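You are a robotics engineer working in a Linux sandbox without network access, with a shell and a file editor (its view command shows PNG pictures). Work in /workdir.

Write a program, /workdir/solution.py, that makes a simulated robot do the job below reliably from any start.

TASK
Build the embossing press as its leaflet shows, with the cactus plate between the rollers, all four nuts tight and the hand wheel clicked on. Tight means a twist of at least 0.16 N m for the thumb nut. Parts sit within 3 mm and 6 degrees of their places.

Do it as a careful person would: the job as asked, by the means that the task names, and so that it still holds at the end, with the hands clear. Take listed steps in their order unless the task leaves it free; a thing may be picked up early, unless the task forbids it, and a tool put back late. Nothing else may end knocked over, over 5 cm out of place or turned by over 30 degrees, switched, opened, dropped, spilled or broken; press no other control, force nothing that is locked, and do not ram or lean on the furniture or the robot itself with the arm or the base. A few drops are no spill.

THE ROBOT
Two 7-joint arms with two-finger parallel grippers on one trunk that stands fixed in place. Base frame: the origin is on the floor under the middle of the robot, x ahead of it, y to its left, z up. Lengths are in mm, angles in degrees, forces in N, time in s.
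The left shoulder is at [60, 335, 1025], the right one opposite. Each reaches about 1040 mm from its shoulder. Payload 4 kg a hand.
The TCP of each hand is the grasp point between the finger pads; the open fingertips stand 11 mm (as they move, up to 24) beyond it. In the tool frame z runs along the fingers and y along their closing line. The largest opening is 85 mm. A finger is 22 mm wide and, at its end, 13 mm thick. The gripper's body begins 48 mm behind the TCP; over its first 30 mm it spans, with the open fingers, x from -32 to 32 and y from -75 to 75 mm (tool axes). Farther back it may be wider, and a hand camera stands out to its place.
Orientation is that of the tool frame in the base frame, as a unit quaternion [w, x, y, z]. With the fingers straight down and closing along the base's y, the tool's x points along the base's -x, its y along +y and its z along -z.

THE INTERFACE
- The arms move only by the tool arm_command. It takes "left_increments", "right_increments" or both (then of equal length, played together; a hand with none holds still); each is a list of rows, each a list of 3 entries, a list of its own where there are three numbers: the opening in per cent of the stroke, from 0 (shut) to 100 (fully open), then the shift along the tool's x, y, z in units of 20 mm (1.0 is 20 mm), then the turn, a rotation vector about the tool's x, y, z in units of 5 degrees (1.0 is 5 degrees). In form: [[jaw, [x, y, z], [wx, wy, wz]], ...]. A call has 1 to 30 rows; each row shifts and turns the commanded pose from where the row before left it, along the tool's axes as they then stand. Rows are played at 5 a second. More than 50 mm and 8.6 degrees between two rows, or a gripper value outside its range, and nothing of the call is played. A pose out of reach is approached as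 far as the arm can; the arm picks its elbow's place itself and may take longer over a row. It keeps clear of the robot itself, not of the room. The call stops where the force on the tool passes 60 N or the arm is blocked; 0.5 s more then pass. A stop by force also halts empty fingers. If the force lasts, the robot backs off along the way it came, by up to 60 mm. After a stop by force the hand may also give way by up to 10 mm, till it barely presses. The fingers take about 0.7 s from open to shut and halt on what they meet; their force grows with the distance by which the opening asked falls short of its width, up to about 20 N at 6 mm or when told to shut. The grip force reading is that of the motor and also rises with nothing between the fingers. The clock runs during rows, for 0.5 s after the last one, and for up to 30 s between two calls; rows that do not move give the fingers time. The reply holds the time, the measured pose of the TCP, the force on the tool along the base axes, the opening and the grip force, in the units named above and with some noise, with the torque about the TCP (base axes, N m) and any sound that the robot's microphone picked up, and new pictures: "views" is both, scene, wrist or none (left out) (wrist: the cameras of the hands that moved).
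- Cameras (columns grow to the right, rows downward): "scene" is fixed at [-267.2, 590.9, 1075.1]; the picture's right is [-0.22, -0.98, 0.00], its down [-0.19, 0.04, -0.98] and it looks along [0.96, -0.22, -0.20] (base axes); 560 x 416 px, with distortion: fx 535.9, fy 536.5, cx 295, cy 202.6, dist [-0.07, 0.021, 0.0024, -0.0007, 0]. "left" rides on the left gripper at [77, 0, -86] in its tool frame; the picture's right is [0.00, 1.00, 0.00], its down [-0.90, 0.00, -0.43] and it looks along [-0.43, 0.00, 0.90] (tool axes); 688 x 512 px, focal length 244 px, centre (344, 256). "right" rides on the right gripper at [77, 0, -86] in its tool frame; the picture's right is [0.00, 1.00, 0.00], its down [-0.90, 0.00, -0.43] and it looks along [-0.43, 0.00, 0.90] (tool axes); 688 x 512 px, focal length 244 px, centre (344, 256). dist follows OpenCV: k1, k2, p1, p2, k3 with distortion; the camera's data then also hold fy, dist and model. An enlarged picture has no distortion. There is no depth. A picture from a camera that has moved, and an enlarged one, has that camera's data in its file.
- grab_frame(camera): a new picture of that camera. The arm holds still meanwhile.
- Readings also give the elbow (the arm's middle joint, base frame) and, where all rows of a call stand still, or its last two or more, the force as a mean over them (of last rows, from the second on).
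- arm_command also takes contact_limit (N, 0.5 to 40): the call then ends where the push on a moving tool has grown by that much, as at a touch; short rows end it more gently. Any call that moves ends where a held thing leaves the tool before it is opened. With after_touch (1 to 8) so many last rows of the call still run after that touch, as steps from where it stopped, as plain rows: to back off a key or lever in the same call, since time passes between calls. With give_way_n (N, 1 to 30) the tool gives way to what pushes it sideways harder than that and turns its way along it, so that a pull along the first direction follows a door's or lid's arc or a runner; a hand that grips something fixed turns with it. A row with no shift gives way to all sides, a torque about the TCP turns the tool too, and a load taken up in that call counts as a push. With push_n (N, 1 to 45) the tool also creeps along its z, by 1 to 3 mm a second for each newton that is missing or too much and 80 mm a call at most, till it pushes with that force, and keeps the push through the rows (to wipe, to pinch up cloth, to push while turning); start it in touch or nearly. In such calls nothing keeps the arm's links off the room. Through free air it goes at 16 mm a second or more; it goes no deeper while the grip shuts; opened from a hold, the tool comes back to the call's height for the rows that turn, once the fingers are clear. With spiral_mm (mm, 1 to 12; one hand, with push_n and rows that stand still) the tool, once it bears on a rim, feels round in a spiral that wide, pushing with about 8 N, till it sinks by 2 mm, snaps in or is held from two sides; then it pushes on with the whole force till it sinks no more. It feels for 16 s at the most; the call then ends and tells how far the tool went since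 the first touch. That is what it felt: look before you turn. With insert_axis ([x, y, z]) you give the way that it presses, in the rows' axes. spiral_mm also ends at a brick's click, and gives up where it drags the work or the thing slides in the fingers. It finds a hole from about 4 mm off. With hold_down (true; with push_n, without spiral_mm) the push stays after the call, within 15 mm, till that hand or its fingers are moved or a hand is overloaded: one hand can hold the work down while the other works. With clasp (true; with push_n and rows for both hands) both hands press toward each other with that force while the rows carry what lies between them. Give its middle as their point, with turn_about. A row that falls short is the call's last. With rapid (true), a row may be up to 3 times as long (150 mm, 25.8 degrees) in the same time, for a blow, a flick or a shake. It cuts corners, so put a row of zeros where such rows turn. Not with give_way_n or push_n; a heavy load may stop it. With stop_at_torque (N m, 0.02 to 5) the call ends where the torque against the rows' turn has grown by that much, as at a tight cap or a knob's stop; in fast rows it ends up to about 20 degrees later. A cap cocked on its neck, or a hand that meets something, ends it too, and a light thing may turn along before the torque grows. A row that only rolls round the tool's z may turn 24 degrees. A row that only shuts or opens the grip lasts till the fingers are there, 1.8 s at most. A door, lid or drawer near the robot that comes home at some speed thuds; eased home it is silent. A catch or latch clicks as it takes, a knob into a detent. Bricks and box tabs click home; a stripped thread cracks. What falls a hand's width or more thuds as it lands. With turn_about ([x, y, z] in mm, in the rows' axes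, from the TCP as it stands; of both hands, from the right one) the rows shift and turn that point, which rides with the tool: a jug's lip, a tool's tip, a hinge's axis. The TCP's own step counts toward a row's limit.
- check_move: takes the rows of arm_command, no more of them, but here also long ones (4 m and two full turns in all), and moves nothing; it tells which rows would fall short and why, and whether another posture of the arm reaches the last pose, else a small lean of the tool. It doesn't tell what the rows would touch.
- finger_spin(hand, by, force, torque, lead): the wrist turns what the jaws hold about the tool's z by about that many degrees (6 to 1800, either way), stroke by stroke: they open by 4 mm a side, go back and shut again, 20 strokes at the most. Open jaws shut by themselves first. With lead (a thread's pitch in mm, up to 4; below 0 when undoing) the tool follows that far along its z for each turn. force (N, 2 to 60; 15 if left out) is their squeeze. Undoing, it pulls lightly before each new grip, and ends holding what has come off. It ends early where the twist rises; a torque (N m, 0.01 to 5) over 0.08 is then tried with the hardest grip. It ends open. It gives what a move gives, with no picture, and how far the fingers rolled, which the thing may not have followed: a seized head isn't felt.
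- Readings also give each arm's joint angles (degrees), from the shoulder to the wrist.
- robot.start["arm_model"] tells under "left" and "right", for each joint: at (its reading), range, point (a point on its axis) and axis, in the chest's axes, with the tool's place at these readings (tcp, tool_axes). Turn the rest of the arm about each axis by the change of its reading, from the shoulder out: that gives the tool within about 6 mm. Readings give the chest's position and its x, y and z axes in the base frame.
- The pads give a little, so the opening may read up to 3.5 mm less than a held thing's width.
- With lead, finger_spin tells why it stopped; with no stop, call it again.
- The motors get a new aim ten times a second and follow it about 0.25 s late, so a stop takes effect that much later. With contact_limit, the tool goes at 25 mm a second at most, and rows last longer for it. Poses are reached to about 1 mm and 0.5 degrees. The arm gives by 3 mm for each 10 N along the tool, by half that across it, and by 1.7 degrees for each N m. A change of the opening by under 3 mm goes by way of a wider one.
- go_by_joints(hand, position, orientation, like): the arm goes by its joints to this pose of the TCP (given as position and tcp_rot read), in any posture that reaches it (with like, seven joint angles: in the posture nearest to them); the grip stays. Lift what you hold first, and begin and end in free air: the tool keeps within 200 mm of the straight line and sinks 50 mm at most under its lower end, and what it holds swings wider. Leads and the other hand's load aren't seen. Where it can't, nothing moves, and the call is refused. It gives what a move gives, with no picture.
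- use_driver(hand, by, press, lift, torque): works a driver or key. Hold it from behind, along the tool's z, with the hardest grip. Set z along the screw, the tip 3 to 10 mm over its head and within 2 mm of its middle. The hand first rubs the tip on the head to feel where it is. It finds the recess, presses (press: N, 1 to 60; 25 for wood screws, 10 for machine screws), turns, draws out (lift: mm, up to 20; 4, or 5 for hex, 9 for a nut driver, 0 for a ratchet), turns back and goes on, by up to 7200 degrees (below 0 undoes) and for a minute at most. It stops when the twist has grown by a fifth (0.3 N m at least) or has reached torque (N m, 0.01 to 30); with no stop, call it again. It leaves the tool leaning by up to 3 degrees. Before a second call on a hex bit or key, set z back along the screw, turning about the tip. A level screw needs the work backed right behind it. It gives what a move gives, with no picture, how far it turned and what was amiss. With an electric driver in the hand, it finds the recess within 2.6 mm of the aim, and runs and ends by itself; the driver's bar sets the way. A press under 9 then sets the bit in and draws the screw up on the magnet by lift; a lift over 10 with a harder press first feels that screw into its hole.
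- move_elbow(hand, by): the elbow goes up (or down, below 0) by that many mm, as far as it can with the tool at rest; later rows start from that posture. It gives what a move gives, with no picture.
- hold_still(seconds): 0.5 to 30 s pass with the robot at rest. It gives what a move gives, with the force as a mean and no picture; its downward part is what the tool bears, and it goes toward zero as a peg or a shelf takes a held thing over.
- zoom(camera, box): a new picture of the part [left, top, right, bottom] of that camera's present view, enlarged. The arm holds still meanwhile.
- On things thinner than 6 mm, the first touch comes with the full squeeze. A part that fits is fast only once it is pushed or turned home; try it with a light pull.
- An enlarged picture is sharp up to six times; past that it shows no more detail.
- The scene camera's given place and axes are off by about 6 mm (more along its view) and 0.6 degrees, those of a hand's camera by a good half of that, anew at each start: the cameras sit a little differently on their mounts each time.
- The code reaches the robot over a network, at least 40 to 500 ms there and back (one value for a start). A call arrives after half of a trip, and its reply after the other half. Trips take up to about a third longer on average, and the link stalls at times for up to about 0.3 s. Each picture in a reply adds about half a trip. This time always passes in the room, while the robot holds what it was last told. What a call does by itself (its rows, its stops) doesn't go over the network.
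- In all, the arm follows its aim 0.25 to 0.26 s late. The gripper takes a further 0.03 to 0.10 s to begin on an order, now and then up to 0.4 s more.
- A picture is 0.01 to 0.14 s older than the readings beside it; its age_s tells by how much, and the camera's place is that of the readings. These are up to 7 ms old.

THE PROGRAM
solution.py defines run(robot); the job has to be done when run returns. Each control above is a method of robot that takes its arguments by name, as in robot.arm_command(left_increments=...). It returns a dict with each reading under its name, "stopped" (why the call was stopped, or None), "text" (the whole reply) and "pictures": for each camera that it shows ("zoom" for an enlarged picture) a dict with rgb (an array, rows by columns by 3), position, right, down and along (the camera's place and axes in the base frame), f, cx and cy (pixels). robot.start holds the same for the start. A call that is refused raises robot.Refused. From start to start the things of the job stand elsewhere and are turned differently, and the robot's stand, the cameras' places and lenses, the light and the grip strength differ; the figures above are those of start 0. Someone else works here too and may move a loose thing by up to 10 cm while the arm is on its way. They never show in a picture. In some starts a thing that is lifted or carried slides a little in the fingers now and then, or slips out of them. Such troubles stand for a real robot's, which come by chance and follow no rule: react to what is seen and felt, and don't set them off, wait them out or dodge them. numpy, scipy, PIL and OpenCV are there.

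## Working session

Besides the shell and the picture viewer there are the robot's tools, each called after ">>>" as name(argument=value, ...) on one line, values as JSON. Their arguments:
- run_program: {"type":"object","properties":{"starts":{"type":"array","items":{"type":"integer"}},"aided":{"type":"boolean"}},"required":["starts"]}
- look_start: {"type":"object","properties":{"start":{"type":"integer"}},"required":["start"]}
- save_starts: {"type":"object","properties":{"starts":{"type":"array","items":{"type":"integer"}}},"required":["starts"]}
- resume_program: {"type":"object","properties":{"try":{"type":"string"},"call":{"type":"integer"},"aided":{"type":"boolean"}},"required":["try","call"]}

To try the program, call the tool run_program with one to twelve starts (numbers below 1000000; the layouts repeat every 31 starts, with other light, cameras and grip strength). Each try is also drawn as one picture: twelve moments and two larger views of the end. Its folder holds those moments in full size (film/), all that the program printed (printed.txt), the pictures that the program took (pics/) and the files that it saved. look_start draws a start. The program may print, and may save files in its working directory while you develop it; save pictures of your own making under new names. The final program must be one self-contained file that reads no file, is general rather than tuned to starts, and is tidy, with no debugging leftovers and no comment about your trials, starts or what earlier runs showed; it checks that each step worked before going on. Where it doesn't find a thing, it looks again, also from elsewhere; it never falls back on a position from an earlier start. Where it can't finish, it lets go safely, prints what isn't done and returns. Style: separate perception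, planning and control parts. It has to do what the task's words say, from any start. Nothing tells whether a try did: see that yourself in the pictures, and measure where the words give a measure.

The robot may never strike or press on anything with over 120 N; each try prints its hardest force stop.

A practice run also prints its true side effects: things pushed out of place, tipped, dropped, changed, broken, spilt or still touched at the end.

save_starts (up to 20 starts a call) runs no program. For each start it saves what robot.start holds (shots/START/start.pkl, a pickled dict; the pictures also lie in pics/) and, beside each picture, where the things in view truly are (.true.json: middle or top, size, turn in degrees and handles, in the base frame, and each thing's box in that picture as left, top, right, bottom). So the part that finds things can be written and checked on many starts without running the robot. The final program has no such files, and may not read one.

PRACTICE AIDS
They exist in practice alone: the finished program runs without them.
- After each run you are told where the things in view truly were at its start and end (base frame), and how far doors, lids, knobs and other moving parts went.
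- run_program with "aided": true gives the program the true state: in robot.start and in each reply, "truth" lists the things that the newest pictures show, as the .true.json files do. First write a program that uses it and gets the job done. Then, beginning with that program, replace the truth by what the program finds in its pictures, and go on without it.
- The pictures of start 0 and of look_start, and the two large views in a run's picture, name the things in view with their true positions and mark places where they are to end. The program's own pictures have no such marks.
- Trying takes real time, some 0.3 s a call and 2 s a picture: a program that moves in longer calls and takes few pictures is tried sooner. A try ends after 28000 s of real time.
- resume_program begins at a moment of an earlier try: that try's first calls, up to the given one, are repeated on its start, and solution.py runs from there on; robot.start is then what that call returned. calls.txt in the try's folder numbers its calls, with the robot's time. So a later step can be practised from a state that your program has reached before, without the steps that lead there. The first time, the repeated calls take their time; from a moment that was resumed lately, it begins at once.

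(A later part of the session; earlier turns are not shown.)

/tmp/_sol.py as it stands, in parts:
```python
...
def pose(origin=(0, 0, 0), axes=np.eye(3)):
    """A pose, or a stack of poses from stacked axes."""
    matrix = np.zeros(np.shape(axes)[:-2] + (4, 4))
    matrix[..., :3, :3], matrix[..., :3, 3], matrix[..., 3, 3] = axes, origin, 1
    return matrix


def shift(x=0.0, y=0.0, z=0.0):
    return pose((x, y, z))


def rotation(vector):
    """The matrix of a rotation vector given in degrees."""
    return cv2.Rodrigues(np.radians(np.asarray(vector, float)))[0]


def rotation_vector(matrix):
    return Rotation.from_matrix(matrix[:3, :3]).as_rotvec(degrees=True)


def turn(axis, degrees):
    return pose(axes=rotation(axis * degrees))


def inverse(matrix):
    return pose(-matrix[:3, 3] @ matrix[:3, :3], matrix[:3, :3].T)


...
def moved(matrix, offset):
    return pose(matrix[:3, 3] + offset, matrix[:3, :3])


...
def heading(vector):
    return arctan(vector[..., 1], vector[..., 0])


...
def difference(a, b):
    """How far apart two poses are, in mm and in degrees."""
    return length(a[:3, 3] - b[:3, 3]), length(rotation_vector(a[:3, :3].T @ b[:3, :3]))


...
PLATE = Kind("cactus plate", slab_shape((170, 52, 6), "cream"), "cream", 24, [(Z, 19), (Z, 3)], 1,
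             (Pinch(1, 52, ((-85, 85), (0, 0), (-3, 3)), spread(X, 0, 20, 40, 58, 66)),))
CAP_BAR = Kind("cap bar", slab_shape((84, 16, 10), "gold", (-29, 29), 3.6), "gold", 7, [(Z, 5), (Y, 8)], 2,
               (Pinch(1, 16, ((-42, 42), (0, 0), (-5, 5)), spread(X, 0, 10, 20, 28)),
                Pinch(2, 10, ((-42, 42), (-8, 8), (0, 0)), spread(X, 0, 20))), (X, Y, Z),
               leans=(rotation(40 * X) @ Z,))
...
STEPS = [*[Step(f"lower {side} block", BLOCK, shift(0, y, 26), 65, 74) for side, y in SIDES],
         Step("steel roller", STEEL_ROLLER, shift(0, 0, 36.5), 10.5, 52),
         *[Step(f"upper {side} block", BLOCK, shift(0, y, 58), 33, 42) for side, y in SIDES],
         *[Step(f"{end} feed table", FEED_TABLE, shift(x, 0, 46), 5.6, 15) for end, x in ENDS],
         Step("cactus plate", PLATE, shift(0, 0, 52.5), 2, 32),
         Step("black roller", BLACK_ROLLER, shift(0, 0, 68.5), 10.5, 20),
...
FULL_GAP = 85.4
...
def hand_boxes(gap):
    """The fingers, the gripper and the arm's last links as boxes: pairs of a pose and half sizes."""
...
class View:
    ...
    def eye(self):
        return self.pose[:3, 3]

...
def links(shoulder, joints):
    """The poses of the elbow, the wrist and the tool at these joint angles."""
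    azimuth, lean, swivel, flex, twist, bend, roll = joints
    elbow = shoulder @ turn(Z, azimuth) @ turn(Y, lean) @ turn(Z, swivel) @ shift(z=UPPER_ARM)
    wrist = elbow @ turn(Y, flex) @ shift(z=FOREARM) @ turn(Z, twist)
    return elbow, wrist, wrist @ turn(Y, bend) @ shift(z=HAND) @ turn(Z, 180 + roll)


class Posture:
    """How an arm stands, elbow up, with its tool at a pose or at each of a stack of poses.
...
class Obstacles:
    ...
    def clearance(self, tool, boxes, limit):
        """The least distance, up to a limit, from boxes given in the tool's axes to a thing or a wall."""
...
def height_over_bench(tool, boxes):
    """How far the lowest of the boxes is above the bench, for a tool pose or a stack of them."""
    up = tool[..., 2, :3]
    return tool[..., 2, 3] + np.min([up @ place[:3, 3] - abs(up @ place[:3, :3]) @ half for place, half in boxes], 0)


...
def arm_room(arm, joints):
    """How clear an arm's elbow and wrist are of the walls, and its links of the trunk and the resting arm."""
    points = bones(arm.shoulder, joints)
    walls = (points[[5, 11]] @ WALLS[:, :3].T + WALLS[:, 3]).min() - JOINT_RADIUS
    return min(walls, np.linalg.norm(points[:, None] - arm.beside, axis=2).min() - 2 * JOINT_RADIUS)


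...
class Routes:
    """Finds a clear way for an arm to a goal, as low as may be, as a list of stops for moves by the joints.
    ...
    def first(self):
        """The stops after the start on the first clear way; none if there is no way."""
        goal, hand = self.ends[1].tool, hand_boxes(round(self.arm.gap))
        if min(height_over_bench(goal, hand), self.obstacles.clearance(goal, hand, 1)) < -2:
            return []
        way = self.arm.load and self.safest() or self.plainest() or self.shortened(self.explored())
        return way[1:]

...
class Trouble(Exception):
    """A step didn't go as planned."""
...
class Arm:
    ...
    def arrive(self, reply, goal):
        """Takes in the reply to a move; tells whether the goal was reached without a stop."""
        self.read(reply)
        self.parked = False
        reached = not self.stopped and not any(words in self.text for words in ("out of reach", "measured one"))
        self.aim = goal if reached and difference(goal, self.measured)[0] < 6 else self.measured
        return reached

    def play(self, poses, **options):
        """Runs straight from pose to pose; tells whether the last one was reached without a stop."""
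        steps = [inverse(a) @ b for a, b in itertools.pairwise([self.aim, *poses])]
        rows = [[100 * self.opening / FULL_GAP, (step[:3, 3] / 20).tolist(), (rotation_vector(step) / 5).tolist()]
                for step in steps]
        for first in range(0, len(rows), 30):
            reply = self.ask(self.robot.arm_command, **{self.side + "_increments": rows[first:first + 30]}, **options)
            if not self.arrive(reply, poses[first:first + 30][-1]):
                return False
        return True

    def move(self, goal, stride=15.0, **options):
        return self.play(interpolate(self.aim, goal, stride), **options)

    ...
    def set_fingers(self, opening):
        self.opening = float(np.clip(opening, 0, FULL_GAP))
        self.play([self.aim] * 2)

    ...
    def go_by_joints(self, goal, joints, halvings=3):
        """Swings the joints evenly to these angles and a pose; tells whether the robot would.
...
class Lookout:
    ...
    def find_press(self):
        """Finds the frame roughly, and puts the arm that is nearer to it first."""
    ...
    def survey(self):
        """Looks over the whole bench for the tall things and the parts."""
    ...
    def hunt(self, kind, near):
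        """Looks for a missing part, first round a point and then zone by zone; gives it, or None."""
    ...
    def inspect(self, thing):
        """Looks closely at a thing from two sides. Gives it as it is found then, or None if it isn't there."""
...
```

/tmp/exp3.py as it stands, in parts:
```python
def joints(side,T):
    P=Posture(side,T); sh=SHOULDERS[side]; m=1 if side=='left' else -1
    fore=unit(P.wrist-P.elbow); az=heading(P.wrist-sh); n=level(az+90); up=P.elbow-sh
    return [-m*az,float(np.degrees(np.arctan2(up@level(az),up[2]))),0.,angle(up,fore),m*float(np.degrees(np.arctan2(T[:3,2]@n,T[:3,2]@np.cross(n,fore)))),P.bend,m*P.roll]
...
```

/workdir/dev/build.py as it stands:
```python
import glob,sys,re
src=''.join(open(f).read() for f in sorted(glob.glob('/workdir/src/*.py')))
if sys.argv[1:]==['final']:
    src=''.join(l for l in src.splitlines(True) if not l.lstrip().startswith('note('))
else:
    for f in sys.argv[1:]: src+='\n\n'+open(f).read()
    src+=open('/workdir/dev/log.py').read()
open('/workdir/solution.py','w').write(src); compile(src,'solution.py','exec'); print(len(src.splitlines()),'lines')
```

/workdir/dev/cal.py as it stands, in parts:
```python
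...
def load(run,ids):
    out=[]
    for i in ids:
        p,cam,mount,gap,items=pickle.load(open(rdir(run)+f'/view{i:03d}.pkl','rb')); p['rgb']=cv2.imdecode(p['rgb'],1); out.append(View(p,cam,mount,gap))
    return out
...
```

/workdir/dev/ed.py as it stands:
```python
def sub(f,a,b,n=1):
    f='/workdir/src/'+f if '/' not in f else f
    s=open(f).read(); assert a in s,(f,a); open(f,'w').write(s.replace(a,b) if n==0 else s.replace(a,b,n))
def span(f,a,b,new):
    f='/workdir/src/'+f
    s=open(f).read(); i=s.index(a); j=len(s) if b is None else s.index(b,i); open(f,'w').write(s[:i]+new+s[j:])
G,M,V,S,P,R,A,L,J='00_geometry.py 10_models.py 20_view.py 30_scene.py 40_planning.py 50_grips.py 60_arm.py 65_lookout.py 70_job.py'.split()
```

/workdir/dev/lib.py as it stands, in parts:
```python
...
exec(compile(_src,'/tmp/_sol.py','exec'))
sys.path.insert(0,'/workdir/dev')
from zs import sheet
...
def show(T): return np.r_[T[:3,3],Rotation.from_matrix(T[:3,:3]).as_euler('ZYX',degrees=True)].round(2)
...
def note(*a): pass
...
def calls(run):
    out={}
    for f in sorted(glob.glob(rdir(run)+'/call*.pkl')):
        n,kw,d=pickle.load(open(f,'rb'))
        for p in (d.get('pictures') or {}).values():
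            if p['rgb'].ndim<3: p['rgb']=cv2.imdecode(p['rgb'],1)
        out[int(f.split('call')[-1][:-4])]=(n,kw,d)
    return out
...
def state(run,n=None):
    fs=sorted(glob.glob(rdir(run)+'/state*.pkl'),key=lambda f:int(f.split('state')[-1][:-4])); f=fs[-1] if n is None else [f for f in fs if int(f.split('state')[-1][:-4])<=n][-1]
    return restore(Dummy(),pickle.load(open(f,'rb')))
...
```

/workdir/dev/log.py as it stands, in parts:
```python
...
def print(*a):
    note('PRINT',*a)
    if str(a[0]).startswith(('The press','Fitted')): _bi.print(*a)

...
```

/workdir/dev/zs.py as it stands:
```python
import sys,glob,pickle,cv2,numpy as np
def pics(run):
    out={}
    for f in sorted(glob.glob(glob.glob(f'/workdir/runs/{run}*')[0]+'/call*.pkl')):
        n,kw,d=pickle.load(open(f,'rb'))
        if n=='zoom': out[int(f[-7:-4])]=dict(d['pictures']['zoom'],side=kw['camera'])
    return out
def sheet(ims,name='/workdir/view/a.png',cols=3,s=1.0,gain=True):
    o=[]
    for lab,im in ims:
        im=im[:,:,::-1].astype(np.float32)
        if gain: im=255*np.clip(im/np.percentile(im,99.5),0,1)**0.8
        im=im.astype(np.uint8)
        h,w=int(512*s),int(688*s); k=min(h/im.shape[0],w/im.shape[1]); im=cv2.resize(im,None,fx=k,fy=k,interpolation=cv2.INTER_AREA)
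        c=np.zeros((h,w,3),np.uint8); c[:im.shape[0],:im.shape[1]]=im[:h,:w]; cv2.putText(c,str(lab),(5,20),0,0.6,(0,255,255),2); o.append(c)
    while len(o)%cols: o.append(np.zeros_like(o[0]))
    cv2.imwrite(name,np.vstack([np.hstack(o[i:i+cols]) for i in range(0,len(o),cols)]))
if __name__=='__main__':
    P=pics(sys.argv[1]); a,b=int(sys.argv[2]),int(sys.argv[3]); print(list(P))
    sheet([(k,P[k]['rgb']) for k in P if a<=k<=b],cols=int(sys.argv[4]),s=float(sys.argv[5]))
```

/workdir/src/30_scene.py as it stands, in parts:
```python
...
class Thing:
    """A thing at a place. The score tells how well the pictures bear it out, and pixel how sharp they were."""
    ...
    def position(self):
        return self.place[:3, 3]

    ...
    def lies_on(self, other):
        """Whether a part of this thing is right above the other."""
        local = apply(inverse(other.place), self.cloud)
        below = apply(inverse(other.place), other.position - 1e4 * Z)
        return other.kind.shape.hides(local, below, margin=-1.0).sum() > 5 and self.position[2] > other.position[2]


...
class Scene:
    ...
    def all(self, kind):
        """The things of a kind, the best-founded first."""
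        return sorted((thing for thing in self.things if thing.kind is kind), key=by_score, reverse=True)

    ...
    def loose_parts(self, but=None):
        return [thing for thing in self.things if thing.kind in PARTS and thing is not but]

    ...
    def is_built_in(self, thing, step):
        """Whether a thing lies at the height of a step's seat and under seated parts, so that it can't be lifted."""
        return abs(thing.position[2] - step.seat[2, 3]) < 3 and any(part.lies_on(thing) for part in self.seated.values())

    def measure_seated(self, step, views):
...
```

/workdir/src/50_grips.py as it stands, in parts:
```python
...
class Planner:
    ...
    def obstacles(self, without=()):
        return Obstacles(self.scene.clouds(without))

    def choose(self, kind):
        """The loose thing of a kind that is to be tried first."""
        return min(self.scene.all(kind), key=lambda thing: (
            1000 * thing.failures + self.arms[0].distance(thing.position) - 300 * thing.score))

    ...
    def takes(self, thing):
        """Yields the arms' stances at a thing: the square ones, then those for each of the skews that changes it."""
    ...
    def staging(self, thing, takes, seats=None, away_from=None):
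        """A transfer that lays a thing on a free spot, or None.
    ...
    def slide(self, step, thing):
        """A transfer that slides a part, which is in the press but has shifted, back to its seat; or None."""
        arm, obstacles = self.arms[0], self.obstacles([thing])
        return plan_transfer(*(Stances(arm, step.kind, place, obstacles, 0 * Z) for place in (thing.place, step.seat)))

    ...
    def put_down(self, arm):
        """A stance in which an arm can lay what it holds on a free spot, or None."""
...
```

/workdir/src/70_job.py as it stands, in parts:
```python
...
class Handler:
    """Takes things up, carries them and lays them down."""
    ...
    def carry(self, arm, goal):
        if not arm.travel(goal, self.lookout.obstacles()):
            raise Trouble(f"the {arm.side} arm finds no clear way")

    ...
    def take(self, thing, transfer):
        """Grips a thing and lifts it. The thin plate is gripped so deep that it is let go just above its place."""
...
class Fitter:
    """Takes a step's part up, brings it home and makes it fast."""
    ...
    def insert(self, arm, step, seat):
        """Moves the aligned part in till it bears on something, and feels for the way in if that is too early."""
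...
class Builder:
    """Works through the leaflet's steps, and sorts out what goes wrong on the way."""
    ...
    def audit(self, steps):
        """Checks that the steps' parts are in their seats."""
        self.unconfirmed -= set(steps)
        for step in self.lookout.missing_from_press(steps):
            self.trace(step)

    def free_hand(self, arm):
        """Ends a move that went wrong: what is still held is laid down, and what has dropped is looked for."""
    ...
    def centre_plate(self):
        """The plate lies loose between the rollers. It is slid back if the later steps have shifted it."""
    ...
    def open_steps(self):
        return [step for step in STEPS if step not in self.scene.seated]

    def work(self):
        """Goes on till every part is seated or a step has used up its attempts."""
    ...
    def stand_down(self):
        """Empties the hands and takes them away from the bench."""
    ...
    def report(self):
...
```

```bash
cd /workdir && cat > /tmp/e.py <<'E'
import sys; sys.path.insert(0,'/workdir/dev')
from ed import *
sub(S,'''        return abs(thing.position[2] - step.seat[2, 3]) < 3 and any(part.lies_on(thing) for part in self.seated.values())
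''','''        at_height = abs(thing.position[2] - step.seat[2, 3]) < 3
        return at_height and any(part.lies_on(thing) for part in self.seated.values())
''')
E
python3 /tmp/e.py
cat > dev/stress.py <<'E'
import zlib as _zl
class _S: rng=None; budget=0; p=0.3; bars=False; plate=None; audited=False
_carry=Handler.carry
def _dev_carry(self,arm,goal):
    if arm.load and _S.budget>0 and _S.rng.random()<_S.p:
        stops=Routes(arm,goal,self.lookout.obstacles()).first()
        if stops:
            way=[arm.aim,*[s.tool for s in stops]]; L=np.array([difference(a,b)[0]+difference(a,b)[1] for a,b in itertools.pairwise(way)])
            k=_S.rng.choice(len(L),p=L/L.sum()); _S.budget-=1
            for stop in stops[:k]: arm.go_by_joints(stop.tool,stop.joints)
            j0,j1=arm.joints.copy(),stops[k].joints
            e0=arm.aim[:3,3]-links(arm.shoulder,j0)[2][:3,3]
            at=lambda s: moved(links(arm.shoulder,j0+s*(j1-j0))[2],e0*(1-s))
            d=min(0.2,22/max(1,difference(way[k],way[k+1])[0]),6/max(1,difference(way[k],way[k+1])[1])); s=_S.rng.uniform(0,1-4*d)
            if s*L[k]>8: arm.go_by_joints(at(s),j0+s*(j1-j0))
            poses=[at(s+i*d) for i in range(1,5)]; w=arm.load.width
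            steps=[inverse(a)@b for a,b in itertools.pairwise([arm.aim,*poses])]
            rows=[[o,(t[:3,3]/20).tolist(),(rotation_vector(t)/5).tolist()] for t,o in zip(steps,[0,0]+[min(100,100*(w+12)/FULL_GAP)]*2)]
            try: arm.arrive(arm.robot.arm_command(**{arm.side+'_increments':rows}),poses[-1])
            except arm.robot.Refused as e: note('DEV refused',e); return _carry(self,arm,goal)
            note('DEVDROP',arm.load.kind.name,show(poses[2]@arm.load.hold)); arm.set_fingers(0)
            raise Trouble('dev drop: left the hand')
    return _carry(self,arm,goal)
Handler.carry=_dev_carry
_install=Fitter.install
def _dev_install(self,step,thing,transfer):
    if step.kind is PLATE and _S.plate is not None:
        transfer=replace(transfer,leave=replace(transfer.leave,tool=moved(transfer.leave.tool,_S.plate))); note('DEVPLATE',_S.plate)
        _install(self,step,thing,transfer); _S.plate=None; return True
    return _install(self,step,thing,transfer)
Fitter.install=_dev_install
def _bars(b):
    for trial in range(3):
        try:
            for arm in b.arms: b.free_hand(arm)
            bar=b.planner.choose(CAP_BAR); point=bar.position.copy(); bar=b.lookout.inspect(bar)
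            if bar is None: b.lookout.hunt(CAP_BAR,point); continue
            note('BAR',show(bar.place))
            if abs(bar.place[2,1])>0.9 or any(o.lies_on(bar) for o in b.scene.loose_parts(but=bar)): return
            tr=b.planner.staging(bar,next(b.planner.takes(bar)))
            if not tr: return
            arm=tr.arm; opts=[]
            for yaw,roll in itertools.product(range(0,360,30),(66,-66)):
                place=pose(tr.place[:3,3],rotation(yaw*Z))@turn(X,roll)@(np.eye(4) if (tr.leave.tool@tr.hold)[2,2]>0 else turn(X,180)); tool=place@inverse(tr.hold)
                tool=moved(tool,(3-height_over_bench(tool,hand_boxes(30)))*Z); P=Posture(arm.shoulder,tool)
                if P.spare>4 and arm_room(arm,P.joints)>15 and min(b.lookout.obstacles().clearance(t,hand_boxes(85),10) for t in(tool,tool@shift(z=-42)))>6: opts.append((-P.spare,yaw,roll,tool))
            if not opts: return
            tool=min(opts,key=lambda o:o[:3])[3]
            b.handler.take(bar,tr); b.handler.carry(arm,tool); note('BARDROP',show(tool@tr.hold))
            arm.load.opening=30; arm.load=None; arm.set_fingers(30); arm.move(arm.aim@shift(z=-42),20); arm.set_fingers(85.4)
            b.scene.things.append(Thing(CAP_BAR,pose([*(tool@tr.hold)[:2,3],5],rotation(heading((tool@tr.hold)[:3,0])*Z)),1.0,1.0))
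        except Trouble as t: print('dev',t)
_attempt=Builder.attempt
def _dev_attempt(self,step):
    if step.name=='front cap bar' and not _S.audited:
        _S.audited=True; self.audit([s for s in self.scene.seated if s.kind is PLATE]); return
    _attempt(self,step)
Builder.attempt=_dev_attempt
def run(robot):
    _S.rng=r=np.random.default_rng(_zl.crc32(robot.start['pictures']['scene']['rgb'].tobytes()))
    b=Builder(robot); b.lookout.find_press(); b.lookout.survey()
    if r.random()<0.4: _bars(b)
    if r.random()<0.5: _S.plate=np.array([r.uniform(-9,9),r.uniform(-4,4),0])
    _S.budget=6
    b.work()
    if not b.open_steps(): b.centre_plate()
    b.stand_down(); b.report()
E
python3 dev/build.py dev/stress.py && export OMP_NUM_THREADS=1 OPENBLAS_NUM_THREADS=1 && cat > /tmp/chk.py <<'E'
import sys; sys.path.insert(0,'/workdir/dev')
from lib import *
b=state('030_start190',491)
arm=b.arms[0]; st=b.planner.put_down(arm); print(st and show(st.tool@arm.load.hold))
b=state('030_start190',458)
p=b.scene.all(PLATE)[0]; step=[s for s in STEPS if s.kind is PLATE][0]; print(show(p.place), b.scene.is_built_in(p,step), [s.name for s in b.scene.seated])
print(b.planner.slide(step,p) is not None)
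E
python3 /tmp/chk.py
```

```text
3028 lines
[299. -54.  18. -90.   0.   0.]
[ 3.18 -3.83 53.36 -0.87  0.36  0.23] True ['lower back block', 'lower front block', 'steel roller', 'upper back block', 'upper front block', 'right feed table', 'left feed table', 'black roller', 'back cap bar']
True
```

>>> run_program(starts=[191,192,193,195,196,197,198,199,200,201,202,212])

```text
start 191: the program ran to its end; ended at 2140 s after 913 calls; force stops 0; side effects: ep table0 on the floor; picture: runs/031_start191/film.png
truly, at the start (base frame, mm): brass bearing block middle [289.0, -633.0, 756.0], turned 51.0 degrees; brass bearing block middle [346.0, -788.0, 756.0], turned 116.0 degrees; brass bearing block middle [221.0, -571.0, 756.0], turned 6.0 degrees; brass bearing block middle [399.0, -582.0, 756.0], turned -173.0 degrees; steel roller middle [552.0, -286.0, 761.0], turned -138.0 degrees; black roller middle [608.0, -250.0, 761.0], turned -138.0 degrees; cactus embossing plate middle [525.0, -534.0, 759.0], turned -136.0 degrees; feed table middle [410.0, -362.0, 743.0], turned -129.0 degrees; yellow cap bar middle [190.0, -656.0, 745.0], turned -73.0 degrees; feed table middle [407.0, -764.0, 743.0], turned 136.0 degrees; yellow cap bar middle [555.0, -427.0, 745.0], turned -135.0 degrees; thumb nut middle [665.0, -360.0, 747.0], turned -47.0 degrees; thumb nut middle [700.0, -310.0, 747.0], turned -25.0 degrees; thumb nut middle [813.0, -389.0, 747.0], turned -41.0 degrees; thumb nut middle [758.0, -325.0, 747.0], turned 106.0 degrees; red hand wheel middle [323.0, -709.0, 771.0], turned -143.0 degrees
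truly, at the end (base frame, mm): brass bearing block middle [421.0, -421.0, 766.0], turned -135.0 degrees; brass bearing block middle [421.0, -421.0, 799.0], turned -135.0 degrees; brass bearing block middle [478.0, -477.0, 766.0], turned 45.0 degrees; brass bearing block middle [478.0, -477.0, 799.0], turned -135.0 degrees; steel roller middle [443.0, -442.0, 777.0], turned -135.0 degrees; black roller middle [607.0, -250.0, 761.0], turned -139.0 degrees; cactus embossing plate middle [525.0, -534.0, 759.0], turned -136.0 degrees; feed table middle [272.0, -334.0, 3.0], turned 151.0 degrees; yellow cap bar middle [190.0, -656.0, 745.0], turned -73.0 degrees; feed table middle [408.0, -490.0, 787.0], turned 45.0 degrees; yellow cap bar middle [555.0, -428.0, 745.0], turned -135.0 degrees; thumb nut middle [665.0, -360.0, 747.0], turned -47.0 degrees; thumb nut middle [700.0, -310.0, 747.0], turned -25.0 degrees; thumb nut middle [813.0, -389.0, 747.0], turned -41.0 degrees; thumb nut middle [758.0, -325.0, 747.0], turned 106.0 degrees; red hand wheel middle [323.0, -709.0, 771.0], turned -143.0 degrees

start 192: the program ran to its end; ended at 2768 s after 891 calls; force stops 0; side effects: none; picture: runs/031_start192/film.png
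truly, at the start (base frame, mm): brass bearing block middle [553.0, 293.0, 756.0], turned -137.0 degrees; brass bearing block middle [624.0, 230.0, 756.0], turned 172.0 degrees; brass bearing block middle [715.0, 216.0, 756.0], turned 147.0 degrees; brass bearing block middle [486.0, 390.0, 756.0], turned 159.0 degrees; steel roller middle [441.0, 516.0, 761.0], turned -39.0 degrees; black roller middle [395.0, 565.0, 761.0], turned -39.0 degrees; cactus embossing plate middle [637.0, 495.0, 759.0], turned -45.0 degrees; feed table middle [482.0, 851.0, 743.0], turned 67.0 degrees; yellow cap bar middle [860.0, 251.0, 745.0], turned 44.0 degrees; feed table middle [698.0, 330.0, 743.0], turned 106.0 degrees; yellow cap bar middle [579.0, 801.0, 745.0], turned -52.0 degrees; thumb nut middle [405.0, 714.0, 747.0], turned -64.0 degrees; thumb nut middle [453.0, 655.0, 747.0], turned 17.0 degrees; thumb nut middle [455.0, 750.0, 747.0], turned 22.0 degrees; thumb nut middle [507.0, 690.0, 747.0], turned -4.0 degrees; red hand wheel middle [820.0, 311.0, 771.0], turned -43.0 degrees
truly, at the end (base frame, mm): brass bearing block middle [584.0, 442.0, 766.0], turned 135.0 degrees; brass bearing block middle [527.0, 385.0, 766.0], turned 135.0 degrees; brass bearing block middle [527.0, 385.0, 799.0], turned 135.0 degrees; brass bearing block middle [584.0, 442.0, 799.0], turned 135.0 degrees; steel roller middle [549.0, 407.0, 777.0], turned -45.0 degrees; black roller middle [555.0, 413.0, 809.0], turned -45.0 degrees; cactus embossing plate middle [553.0, 413.0, 793.0], turned -44.0 degrees; feed table middle [514.0, 455.0, 787.0], turned -46.0 degrees; yellow cap bar middle [527.0, 384.0, 820.0], turned -45.0 degrees; feed table middle [596.0, 373.0, 787.0],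 turned 135.0 degrees; yellow cap bar middle [584.0, 441.0, 820.0], turned 135.0 degrees; thumb nut middle [604.0, 421.0, 832.0], turned -80.0 degrees; thumb nut middle [563.0, 462.0, 832.0], turned -32.0 degrees; thumb nut middle [547.0, 365.0, 832.0], turned -46.0 degrees; thumb nut middle [506.0, 406.0, 832.0], turned -58.0 degrees; red hand wheel middle [508.0, 367.0, 777.0], turned -45.0 degrees
Fitted, but not seen in its seat: cactus plate

start 193: the program ran to its end; ended at 2464 s after 868 calls; force stops 0; side effects: none; picture: runs/031_start193/film.png
truly, at the start (base frame, mm): brass bearing block middle [543.0, -159.0, 756.0], turned 73.0 degrees; brass bearing block middle [690.0, -468.0, 756.0], turned 17.0 degrees; brass bearing block middle [650.0, -296.0, 756.0], turned -180.0 degrees; brass bearing block middle [568.0, -293.0, 756.0], turned 23.0 degrees; steel roller middle [611.0, 28.0, 761.0], turned -92.0 degrees; black roller middle [623.0, 93.0, 761.0], turned -92.0 degrees; cactus embossing plate middle [734.0, -122.0, 759.0], turned -89.0 degrees; feed table middle [758.0, 122.0, 750.0], turned 5.0 degrees; yellow cap bar middle [575.0, -414.0, 745.0], turned 115.0 degrees; feed table middle [559.0, -405.0, 753.0], turned -146.0 degrees; yellow cap bar middle [926.0, 186.0, 745.0], turned -142.0 degrees; thumb nut middle [777.0, 216.0, 747.0], turned -8.0 degrees; thumb nut middle [710.0, 149.0, 747.0], turned 21.0 degrees; thumb nut middle [835.0, 183.0, 747.0], turned -15.0 degrees; thumb nut middle [866.0, 114.0, 747.0], turned -11.0 degrees; red hand wheel middle [716.0, -399.0, 771.0], turned -97.0 degrees
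truly, at the end (base frame, mm): brass bearing block middle [675.0, -150.0, 799.0], turned 90.0 degrees; brass bearing block middle [595.0, -150.0, 799.0], turned -90.0 degrees; brass bearing block middle [595.0, -150.0, 766.0], turned 90.0 degrees; steel roller middle [626.0, -150.0, 777.0], turned -90.0 degrees; black roller middle [636.0, -149.0, 809.0], turned -90.0 degrees; cactus embossing plate middle [636.0, -150.0, 793.0], turned -90.0 degrees; feed table middle [635.0, -92.0, 787.0], turned -90.0 degrees; yellow cap bar middle [674.0, -151.0, 820.0], turned -90.0 degrees; feed table middle [635.0, -208.0, 787.0], turned -90.0 degrees; yellow cap bar middle [595.0, -150.0, 820.0], turned -90.0 degrees; thumb nut middle [675.0, -179.0, 832.0], turned -156.0 degrees; thumb nut middle [675.0, -121.0, 832.0], turned 27.0 degrees; thumb nut middle [595.0, -121.0, 832.0], turned -122.0 degrees; thumb nut middle [595.0, -179.0, 832.0], turned -63.0 degrees; red hand wheel middle [568.0, -150.0, 777.0], turned -90.0 degrees; picket fence middle [558.0, 485.0, 780.0], turned -90.0 degrees
solution.py:2810: UserWarning: Gimbal lock detected. Setting third angle to zero since it is not possible to uniquely determine all angles.
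  self.handler.relay(thing, transfer)
The press is built.

start 195: the program ran to its end; ended at 1882 s after 754 calls; force stops 0; side effects: none; picture: runs/031_start195/film.png
truly, at the start (base frame, mm): brass bearing block middle [389.0, 502.0, 756.0], turned 14.0 degrees; brass bearing block middle [641.0, 315.0, 756.0], turned 5.0 degrees; brass bearing block middle [709.0, 329.0, 756.0], turned 10.0 degrees; brass bearing block middle [588.0, 270.0, 756.0], turned -58.0 degrees; steel roller middle [332.0, 561.0, 761.0], turned -41.0 degrees; black roller middle [288.0, 611.0, 761.0], turned -41.0 degrees; cactus embossing plate middle [597.0, 536.0, 759.0], turned -43.0 degrees; feed table middle [483.0, 846.0, 751.0], turned 154.0 degrees; yellow cap bar middle [690.0, 167.0, 745.0], turned -45.0 degrees; feed table middle [765.0, 220.0, 743.0], turned -138.0 degrees; yellow cap bar middle [375.0, 680.0, 745.0], turned 164.0 degrees; thumb nut middle [403.0, 756.0, 747.0], turned 48.0 degrees; thumb nut middle [443.0, 721.0, 747.0], turned 37.0 degrees; thumb nut middle [369.0, 815.0, 747.0], turned 61.0 degrees; thumb nut middle [498.0, 803.0, 747.0], turned -101.0 degrees; red hand wheel middle [805.0, 343.0, 771.0], turned -33.0 degrees
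truly, at the end (base frame, mm): brass bearing block middle [548.0, 477.0, 766.0], turned -45.0 degrees; brass bearing block middle [491.0, 420.0, 766.0], turned -45.0 degrees; brass bearing block middle [549.0, 477.0, 799.0], turned -45.0 degrees; brass bearing block middle [227.0, 30.0, 55.0], turned -44.0 degrees; steel roller middle [513.0, 442.0, 777.0], turned -45.0 degrees; black roller middle [288.0, 611.0, 761.0], turned -41.0 degrees; cactus embossing plate middle [597.0, 536.0, 759.0], turned -43.0 degrees; feed table middle [483.0, 846.0, 751.0], turned 154.0 degrees; yellow cap bar middle [690.0, 167.0, 745.0], turned -45.0 degrees; feed table middle [765.0, 220.0, 743.0], turned -138.0 degrees; yellow cap bar middle [652.0, 232.0, 748.0], turned 131.0 degrees; thumb nut middle [403.0, 756.0, 747.0], turned 48.0 degrees; thumb nut middle [443.0, 721.0, 747.0], turned 37.0 degrees; thumb nut middle [369.0, 815.0, 747.0], turned 61.0 degrees; thumb nut middle [498.0, 803.0, 747.0], turned -101.0 degrees; red hand wheel middle [805.0, 343.0, 771.0], turned -33.0 degrees

start 196: the program ran to its end; ended at 3008 s after 1001 calls; force stops 0; side effects: none; picture: runs/031_start196/film.png
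truly, at the start (base frame, mm): brass bearing block middle [641.0, 203.0, 756.0], turned 148.0 degrees; brass bearing block middle [798.0, 188.0, 756.0], turned -76.0 degrees; brass bearing block middle [487.0, 361.0, 756.0], turned -81.0 degrees; brass bearing block middle [641.0, 418.0, 756.0], turned -34.0 degrees; steel roller middle [415.0, 563.0, 761.0], turned -16.0 degrees; black roller middle [355.0, 590.0, 761.0], turned -16.0 degrees; cactus embossing plate middle [624.0, 510.0, 759.0], turned 137.0 degrees; feed table middle [412.0, 760.0, 752.0], turned 55.0 degrees; yellow cap bar middle [561.0, 285.0, 745.0], turned 144.0 degrees; feed table middle [716.0, 226.0, 743.0], turned -137.0 degrees; yellow cap bar middle [524.0, 837.0, 745.0], turned -129.0 degrees; thumb nut middle [524.0, 774.0, 747.0], turned 46.0 degrees; thumb nut middle [446.0, 674.0, 747.0], turned -119.0 degrees; thumb nut middle [396.0, 783.0, 747.0], turned 68.0 degrees; thumb nut middle [473.0, 713.0, 747.0], turned 54.0 degrees; red hand wheel middle [808.0, 299.0, 771.0], turned -44.0 degrees
truly, at the end (base frame, mm): brass bearing block middle [584.0, 442.0, 799.0], turned 135.0 degrees; brass bearing block middle [527.0, 385.0, 799.0], turned 135.0 degrees; brass bearing block middle [584.0, 442.0, 766.0], turned -45.0 degrees; brass bearing block middle [527.0, 385.0, 766.0], turned -45.0 degrees; steel roller middle [549.0, 407.0, 777.0], turned -45.0 degrees; black roller middle [556.0, 414.0, 809.0], turned -45.0 degrees; cactus embossing plate middle [577.0, 394.0, 793.0], turned -45.0 degrees; feed table middle [515.0, 454.0, 787.0], turned 135.0 degrees; yellow cap bar middle [583.0, 441.0, 820.0], turned 135.0 degrees; feed table middle [596.0, 373.0, 787.0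], turned 134.0 degrees; yellow cap bar middle [526.0, 385.0, 820.0], turned 135.0 degrees; thumb nut middle [547.0, 365.0, 832.0], turned -95.0 degrees; thumb nut middle [563.0, 462.0, 832.0], turned -169.0 degrees; thumb nut middle [506.0, 406.0, 832.0], turned -1.0 degrees; thumb nut middle [604.0, 421.0, 832.0], turned -7.0 degrees; red hand wheel middle [508.0, 367.0, 777.0], turned -45.0 degrees
solution.py:2810: UserWarning: Gimbal lock detected. Setting third angle to zero since it is not possible to uniquely determine all angles.
  self.handler.relay(thing, transfer)
Fitted, but not seen in its seat: cactus plate

start 197: the program ran to its end; ended at 3131 s after 946 calls; force stops 0; side effects: none; picture: runs/031_start197/film.png
truly, at the start (base frame, mm): brass bearing block middle [564.0, 299.0, 756.0], turned 95.0 degrees; brass bearing block middle [624.0, 213.0, 756.0], turned -88.0 degrees; brass bearing block middle [759.0, 189.0, 756.0], turned 28.0 degrees; brass bearing block middle [684.0, 204.0, 756.0], turned -153.0 degrees; steel roller middle [431.0, 485.0, 761.0], turned -56.0 degrees; black roller middle [402.0, 545.0, 761.0], turned -56.0 degrees; cactus embossing plate middle [653.0, 454.0, 759.0], turned -49.0 degrees; feed table middle [525.0, 744.0, 743.0], turned -14.0 degrees; yellow cap bar middle [926.0, 278.0, 745.0], turned 137.0 degrees; feed table middle [755.0, 337.0, 759.0], turned -49.0 degrees; yellow cap bar middle [542.0, 800.0, 745.0], turned -20.0 degrees; thumb nut middle [430.0, 715.0, 747.0], turned 51.0 degrees; thumb nut middle [472.0, 628.0, 747.0], turned 38.0 degrees; thumb nut middle [476.0, 763.0, 747.0], turned 39.0 degrees; thumb nut middle [484.0, 694.0, 747.0], turned 30.0 degrees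; red hand wheel middle [835.0, 211.0, 771.0], turned -47.0 degrees
truly, at the end (base frame, mm): brass bearing block middle [619.0, 407.0, 766.0], turned 135.0 degrees; brass bearing block middle [562.0, 350.0, 799.0], turned 135.0 degrees; brass bearing block middle [619.0, 407.0, 799.0], turned -45.0 degrees; brass bearing block middle [562.0, 350.0, 766.0], turned 135.0 degrees; steel roller middle [584.0, 372.0, 777.0], turned -45.0 degrees; black roller middle [590.0, 378.0, 809.0], turned -46.0 degrees; cactus embossing plate middle [589.0, 379.0, 793.0], turned -45.0 degrees; feed table middle [632.0, 338.0, 787.0], turned 135.0 degrees; yellow cap bar middle [562.0, 349.0, 820.0], turned 135.0 degrees; feed table middle [550.0, 419.0, 787.0], turned -45.0 degrees; yellow cap bar middle [618.0, 406.0, 820.0], turned -45.0 degrees; thumb nut middle [639.0, 386.0, 832.0], turned 24.0 degrees; thumb nut middle [598.0, 427.0, 832.0], turned -5.0 degrees; thumb nut middle [583.0, 329.0, 832.0], turned -29.0 degrees; thumb nut middle [542.0, 370.0, 832.0], turned -46.0 degrees; red hand wheel middle [543.0, 332.0, 777.0], turned -45.0 degrees
solution.py:2810: UserWarning: Gimbal lock detected. Setting third angle to zero since it is not possible to uniquely determine all angles.
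  self.handler.relay(thing, transfer)
The press is built.

start 198: the program ran to its end; ended at 2883 s after 1015 calls; force stops 0; side effects: none; picture: runs/031_start198/film.png
truly, at the start (base frame, mm): brass bearing block middle [570.0, 223.0, 756.0], turned 10.0 degrees; brass bearing block middle [507.0, 293.0, 756.0], turned -176.0 degrees; brass bearing block middle [855.0, 307.0, 756.0], turned 124.0 degrees; brass bearing block middle [698.0, 73.0, 756.0], turned -18.0 degrees; steel roller middle [381.0, 508.0, 761.0], turned -51.0 degrees; black roller middle [347.0, 565.0, 761.0], turned -51.0 degrees; cactus embossing plate middle [586.0, 469.0, 759.0], turned -41.0 degrees; feed table middle [502.0, 777.0, 750.0], turned 28.0 degrees; yellow cap bar middle [779.0, 287.0, 745.0], turned -61.0 degrees; feed table middle [786.0, 170.0, 743.0], turned 95.0 degrees; yellow cap bar middle [395.0, 403.0, 745.0], turned -105.0 degrees; thumb nut middle [394.0, 705.0, 747.0], turned 51.0 degrees; thumb nut middle [447.0, 653.0, 747.0], turned 58.0 degrees; thumb nut middle [476.0, 805.0, 747.0], turned -2.0 degrees; thumb nut middle [487.0, 685.0, 747.0], turned 33.0 degrees; red hand wheel middle [646.0, 259.0, 771.0], turned -25.0 degrees
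truly, at the end (base frame, mm): brass bearing block middle [549.0, 407.0, 766.0], turned -45.0 degrees; brass bearing block middle [492.0, 349.0, 766.0], turned -45.0 degrees; brass bearing block middle [549.0, 407.0, 799.0], turned -45.0 degrees; brass bearing block middle [492.0, 350.0, 799.0], turned 135.0 degrees; steel roller middle [514.0, 372.0, 777.0], turned 135.0 degrees; black roller middle [520.0, 379.0, 809.0], turned -45.0 degrees; cactus embossing plate middle [520.0, 379.0, 793.0], turned -45.0 degrees; feed table middle [561.0, 337.0, 787.0], turned 135.0 degrees; yellow cap bar middle [547.0, 407.0, 820.0], turned -45.0 degrees; feed table middle [479.0, 419.0, 787.0], turned -45.0 degrees; yellow cap bar middle [491.0, 351.0, 820.0], turned -45.0 degrees; thumb nut middle [528.0, 427.0, 832.0], turned -2.0 degrees; thumb nut middle [569.0, 386.0, 832.0], turned -19.0 degrees; thumb nut middle [471.0, 370.0, 832.0], turned -3.0 degrees; thumb nut middle [512.0, 329.0, 832.0], turned -170.0 degrees; red hand wheel middle [473.0, 331.0, 777.0], turned -45.0 degrees
solution.py:2810: UserWarning: Gimbal lock detected. Setting third angle to zero since it is not possible to uniquely determine all angles.
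  self.handler.relay(thing, transfer)
The press is built.

start 199: the program ran to its end; ended at 2203 s after 686 calls; force stops 0; side effects: none; picture: runs/031_start199/film.png
truly, at the start (base frame, mm): brass bearing block middle [362.0, -602.0, 756.0], turned -152.0 degrees; brass bearing block middle [269.0, -749.0, 756.0], turned -167.0 degrees; brass bearing block middle [328.0, -472.0, 756.0], turned -59.0 degrees; brass bearing block middle [271.0, -558.0, 756.0], turned 147.0 degrees; steel roller middle [584.0, -268.0, 761.0], turned -133.0 degrees; black roller middle [636.0, -226.0, 761.0], turned -133.0 degrees; cactus embossing plate middle [531.0, -519.0, 759.0], turned -133.0 degrees; feed table middle [667.0, -350.0, 758.0], turned 63.0 degrees; yellow cap bar middle [228.0, -528.0, 745.0], turned -145.0 degrees; feed table middle [247.0, -652.0, 743.0], turned -152.0 degrees; yellow cap bar middle [857.0, -424.0, 745.0], turned 70.0 degrees; thumb nut middle [761.0, -309.0, 747.0], turned -72.0 degrees; thumb nut middle [663.0, -336.0, 747.0], turned -26.0 degrees; thumb nut middle [801.0, -361.0, 747.0], turned -51.0 degrees; thumb nut middle [572.0, -394.0, 747.0], turned -48.0 degrees; red hand wheel middle [345.0, -728.0, 771.0], turned -128.0 degrees
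truly, at the end (base frame, mm): brass bearing block middle [477.0, -478.0, 799.0], turned -135.0 degrees; brass bearing block middle [420.0, -421.0, 799.0], turned -135.0 degrees; brass bearing block middle [478.0, -478.0, 766.0], turned -135.0 degrees; brass bearing block middle [421.0, -420.0, 766.0], turned -135.0 degrees; steel roller middle [443.0, -443.0, 777.0], turned -135.0 degrees; black roller middle [449.0, -450.0, 809.0], turned 45.0 degrees; cactus embossing plate middle [449.0, -449.0, 793.0], turned -135.0 degrees; feed table middle [491.0, -408.0, 787.0], turned 45.0 degrees; yellow cap bar middle [478.0, -477.0, 820.0], turned -135.0 degrees; feed table middle [408.0, -490.0, 787.0], turned 45.0 degrees; yellow cap bar middle [421.0, -420.0, 820.0], turned -135.0 degrees; thumb nut middle [441.0, -400.0, 832.0], turned -139.0 degrees; thumb nut middle [457.0, -498.0, 832.0], turned -74.0 degrees; thumb nut middle [400.0, -441.0, 832.0], turned -62.0 degrees; thumb nut middle [498.0, -457.0, 832.0], turned -85.0 degrees; red hand wheel middle [402.0, -402.0, 777.0], turned -135.0 degrees
The press is built.

start 200: the program ran to its end; ended at 2119 s after 734 calls; force stops 0; side effects: none; picture: runs/031_start200/film.png
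truly, at the start (base frame, mm): brass bearing block middle [675.0, 203.0, 756.0], turned 61.0 degrees; brass bearing block middle [543.0, 290.0, 756.0], turned 64.0 degrees; brass bearing block middle [487.0, 348.0, 756.0], turned 171.0 degrees; brass bearing block middle [835.0, 143.0, 756.0], turned 57.0 degrees; steel roller middle [408.0, 476.0, 761.0], turned -64.0 degrees; black roller middle [388.0, 539.0, 761.0], turned -64.0 degrees; cactus embossing plate middle [652.0, 466.0, 759.0], turned -44.0 degrees; feed table middle [551.0, 798.0, 753.0], turned -131.0 degrees; yellow cap bar middle [733.0, 229.0, 745.0], turned 133.0 degrees; feed table middle [685.0, 309.0, 750.0], turned 55.0 degrees; yellow cap bar middle [547.0, 816.0, 745.0], turned -91.0 degrees; thumb nut middle [439.0, 642.0, 747.0], turned 32.0 degrees; thumb nut middle [499.0, 627.0, 747.0], turned 70.0 degrees; thumb nut middle [440.0, 751.0, 747.0], turned 41.0 degrees; thumb nut middle [560.0, 714.0, 747.0], turned 64.0 degrees; red hand wheel middle [895.0, 285.0, 771.0], turned -39.0 degrees
truly, at the end (base frame, mm): brass bearing block middle [619.0, 407.0, 799.0], turned -45.0 degrees; brass bearing block middle [563.0, 350.0, 766.0], turned -45.0 degrees; brass bearing block middle [619.0, 406.0, 766.0], turned 135.0 degrees; brass bearing block middle [563.0, 350.0, 799.0], turned 135.0 degrees; steel roller middle [585.0, 372.0, 777.0], turned -45.0 degrees; black roller middle [591.0, 379.0, 809.0], turned -45.0 degrees; cactus embossing plate middle [591.0, 378.0, 793.0], turned -45.0 degrees; feed table middle [632.0, 337.0, 787.0], turned -45.0 degrees; yellow cap bar middle [618.0, 406.0, 820.0], turned 135.0 degrees; feed table middle [549.0, 419.0, 787.0], turned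 135.0 degrees; yellow cap bar middle [563.0, 350.0, 820.0], turned -45.0 degrees; thumb nut middle [583.0, 329.0, 832.0], turned 49.0 degrees; thumb nut middle [598.0, 427.0, 832.0], turned 74.0 degrees; thumb nut middle [639.0, 386.0, 832.0], turned -31.0 degrees; thumb nut middle [542.0, 370.0, 832.0], turned -92.0 degrees; red hand wheel middle [544.0, 331.0, 777.0], turned -45.0 degrees
The press is built.

start 201: the program ran to its end; ended at 2671 s after 899 calls; force stops 0; side effects: none; picture: runs/031_start201/film.png
truly, at the start (base frame, mm): brass bearing block middle [544.0, 445.0, 756.0], turned -50.0 degrees; brass bearing block middle [733.0, 219.0, 756.0], turned -58.0 degrees; brass bearing block middle [664.0, 218.0, 756.0], turned 155.0 degrees; brass bearing block middle [683.0, 95.0, 756.0], turned -72.0 degrees; steel roller middle [344.0, 475.0, 761.0], turned -39.0 degrees; black roller middle [299.0, 524.0, 761.0], turned -39.0 degrees; cactus embossing plate middle [601.0, 459.0, 759.0], turned -45.0 degrees; feed table middle [442.0, 718.0, 757.0], turned -162.0 degrees; yellow cap bar middle [470.0, 303.0, 745.0], turned -70.0 degrees; feed table middle [476.0, 286.0, 753.0], turned -55.0 degrees; yellow cap bar middle [407.0, 575.0, 745.0], turned 146.0 degrees; thumb nut middle [515.0, 755.0, 747.0], turned 27.0 degrees; thumb nut middle [421.0, 648.0, 747.0], turned 49.0 degrees; thumb nut middle [403.0, 748.0, 747.0], turned 36.0 degrees; red hand wheel middle [820.0, 252.0, 771.0], turned -35.0 degrees; embossing press leaflet middle [702.0, 560.0, 873.0], turned -45.0 degrees
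truly, at the end (base frame, mm): brass bearing block middle [549.0, 406.0, 766.0], turned 135.0 degrees; brass bearing block middle [492.0, 350.0, 799.0], turned -45.0 degrees; brass bearing block middle [492.0, 349.0, 766.0], turned 135.0 degrees; brass bearing block middle [549.0, 406.0, 799.0], turned 135.0 degrees; steel roller middle [514.0, 372.0, 777.0], turned -45.0 degrees; black roller middle [520.0, 378.0, 809.0], turned -45.0 degrees; cactus embossing plate middle [520.0, 377.0, 793.0], turned -45.0 degrees; feed table middle [479.0, 419.0, 787.0], turned 135.0 degrees; yellow cap bar middle [548.0, 405.0, 820.0], turned -45.0 degrees; feed table middle [560.0, 337.0, 787.0], turned -45.0 degrees; yellow cap bar middle [491.0, 350.0, 820.0], turned 135.0 degrees; thumb nut middle [512.0, 329.0, 832.0], turned -10.0 degrees; thumb nut middle [528.0, 427.0, 832.0], turned -10.0 degrees; thumb nut middle [569.0, 386.0, 832.0], turned -65.0 degrees; thumb nut middle [471.0, 370.0, 832.0], turned -2.0 degrees; red hand wheel middle [473.0, 331.0, 777.0], turned -45.0 degrees
truly, parts that move: door turns from 0 (shut) to 100 (open) degrees: 0 at the start, 0 to 0 on the way, 0 at the end
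The press is built.

start 202: the program ran to its end; ended at 2201 s after 822 calls; force stops 0; side effects: ep block2 on the floor; picture: runs/031_start202/film.png
truly, at the start (base frame, mm): brass bearing block middle [614.0, 286.0, 756.0], turned -122.0 degrees; brass bearing block middle [555.0, 291.0, 756.0], turned 130.0 degrees; brass bearing block middle [379.0, 406.0, 756.0], turned 57.0 degrees; brass bearing block middle [492.0, 301.0, 756.0], turned -14.0 degrees; steel roller middle [350.0, 491.0, 761.0], turned -38.0 degrees; black roller middle [304.0, 539.0, 761.0], turned -38.0 degrees; cactus embossing plate middle [550.0, 512.0, 759.0], turned -43.0 degrees; feed table middle [392.0, 630.0, 756.0], turned 147.0 degrees; yellow cap bar middle [787.0, 261.0, 745.0], turned 93.0 degrees; feed table middle [743.0, 179.0, 743.0], turned 129.0 degrees; yellow cap bar middle [388.0, 577.0, 745.0], turned -34.0 degrees; thumb nut middle [319.0, 669.0, 747.0], turned 54.0 degrees; thumb nut middle [379.0, 705.0, 747.0], turned 59.0 degrees; thumb nut middle [483.0, 803.0, 747.0], turned 52.0 degrees; thumb nut middle [447.0, 745.0, 747.0], turned 24.0 degrees; red hand wheel middle [672.0, 250.0, 771.0], turned -39.0 degrees
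truly, at the end (base frame, mm): brass bearing block middle [513.0, 441.0, 799.0], turned 135.0 degrees; brass bearing block middle [456.0, 385.0, 766.0], turned 135.0 degrees; brass bearing block middle [-436.0, 446.0, 16.0], turned 46.0 degrees; brass bearing block middle [513.0, 442.0, 766.0], turned -45.0 degrees; steel roller middle [477.0, 407.0, 777.0], turned -45.0 degrees; black roller middle [304.0, 540.0, 761.0], turned -38.0 degrees; cactus embossing plate middle [557.0, 523.0, 759.0], turned -36.0 degrees; feed table middle [392.0, 630.0, 756.0], turned 147.0 degrees; yellow cap bar middle [787.0, 261.0, 745.0], turned 93.0 degrees; feed table middle [743.0, 179.0, 743.0], turned 129.0 degrees; yellow cap bar middle [388.0, 577.0, 745.0], turned -34.0 degrees; thumb nut middle [319.0, 669.0, 747.0], turned 54.0 degrees; thumb nut middle [379.0, 705.0, 747.0], turned 59.0 degrees; thumb nut middle [483.0, 803.0, 747.0], turned 52.0 degrees; thumb nut middle [447.0, 745.0, 747.0], turned 24.0 degrees; red hand wheel middle [672.0, 250.0, 771.0], turned -39.0 degrees

start 212: the program ran to its end; ended at 2694 s after 922 calls; force stops 0; side effects: none; picture: runs/031_start212/film.png
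truly, at the start (base frame, mm): brass bearing block middle [629.0, -380.0, 756.0], turned -137.0 degrees; brass bearing block middle [536.0, -40.0, 756.0], turned 161.0 degrees; brass bearing block middle [558.0, -413.0, 756.0], turned 84.0 degrees; brass bearing block middle [680.0, -407.0, 756.0], turned 32.0 degrees; steel roller middle [605.0, 74.0, 761.0], turned -104.0 degrees; black roller middle [631.0, 136.0, 761.0], turned -104.0 degrees; cactus embossing plate middle [750.0, -150.0, 759.0], turned -90.0 degrees; feed table middle [757.0, 136.0, 752.0], turned 172.0 degrees; yellow cap bar middle [698.0, -240.0, 745.0], turned -97.0 degrees; feed table middle [771.0, -484.0, 743.0], turned -13.0 degrees; yellow cap bar middle [918.0, 127.0, 745.0], turned -148.0 degrees; thumb nut middle [753.0, 206.0, 747.0], turned -31.0 degrees; thumb nut middle [724.0, 120.0, 747.0], turned -16.0 degrees; thumb nut middle [810.0, 165.0, 747.0], turned 147.0 degrees; thumb nut middle [846.0, 84.0, 747.0], turned 29.0 degrees; red hand wheel middle [749.0, -396.0, 771.0], turned -84.0 degrees
truly, at the end (base frame, mm): brass bearing block middle [595.0, -150.0, 766.0], turned 90.0 degrees; brass bearing block middle [595.0, -150.0, 799.0], turned -90.0 degrees; brass bearing block middle [675.0, -150.0, 766.0], turned -90.0 degrees; brass bearing block middle [675.0, -150.0, 799.0], turned 90.0 degrees; steel roller middle [626.0, -150.0, 777.0], turned -90.0 degrees; black roller middle [635.0, -149.0, 809.0], turned -90.0 degrees; cactus embossing plate middle [635.0, -151.0, 793.0], turned -89.0 degrees; feed table middle [635.0, -208.0, 787.0], turned 90.0 degrees; yellow cap bar middle [674.0, -151.0, 820.0], turned 90.0 degrees; feed table middle [635.0,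 -92.0, 787.0], turned -90.0 degrees; yellow cap bar middle [595.0, -150.0, 820.0], turned -90.0 degrees; thumb nut middle [595.0, -121.0, 832.0], turned -170.0 degrees; thumb nut middle [675.0, -121.0, 832.0], turned -145.0 degrees; thumb nut middle [595.0, -179.0, 832.0], turned 10.0 degrees; thumb nut middle [675.0, -179.0, 832.0], turned -87.0 degrees; red hand wheel middle [569.0, -149.0, 777.0], turned -90.0 degrees
The press is built.
```

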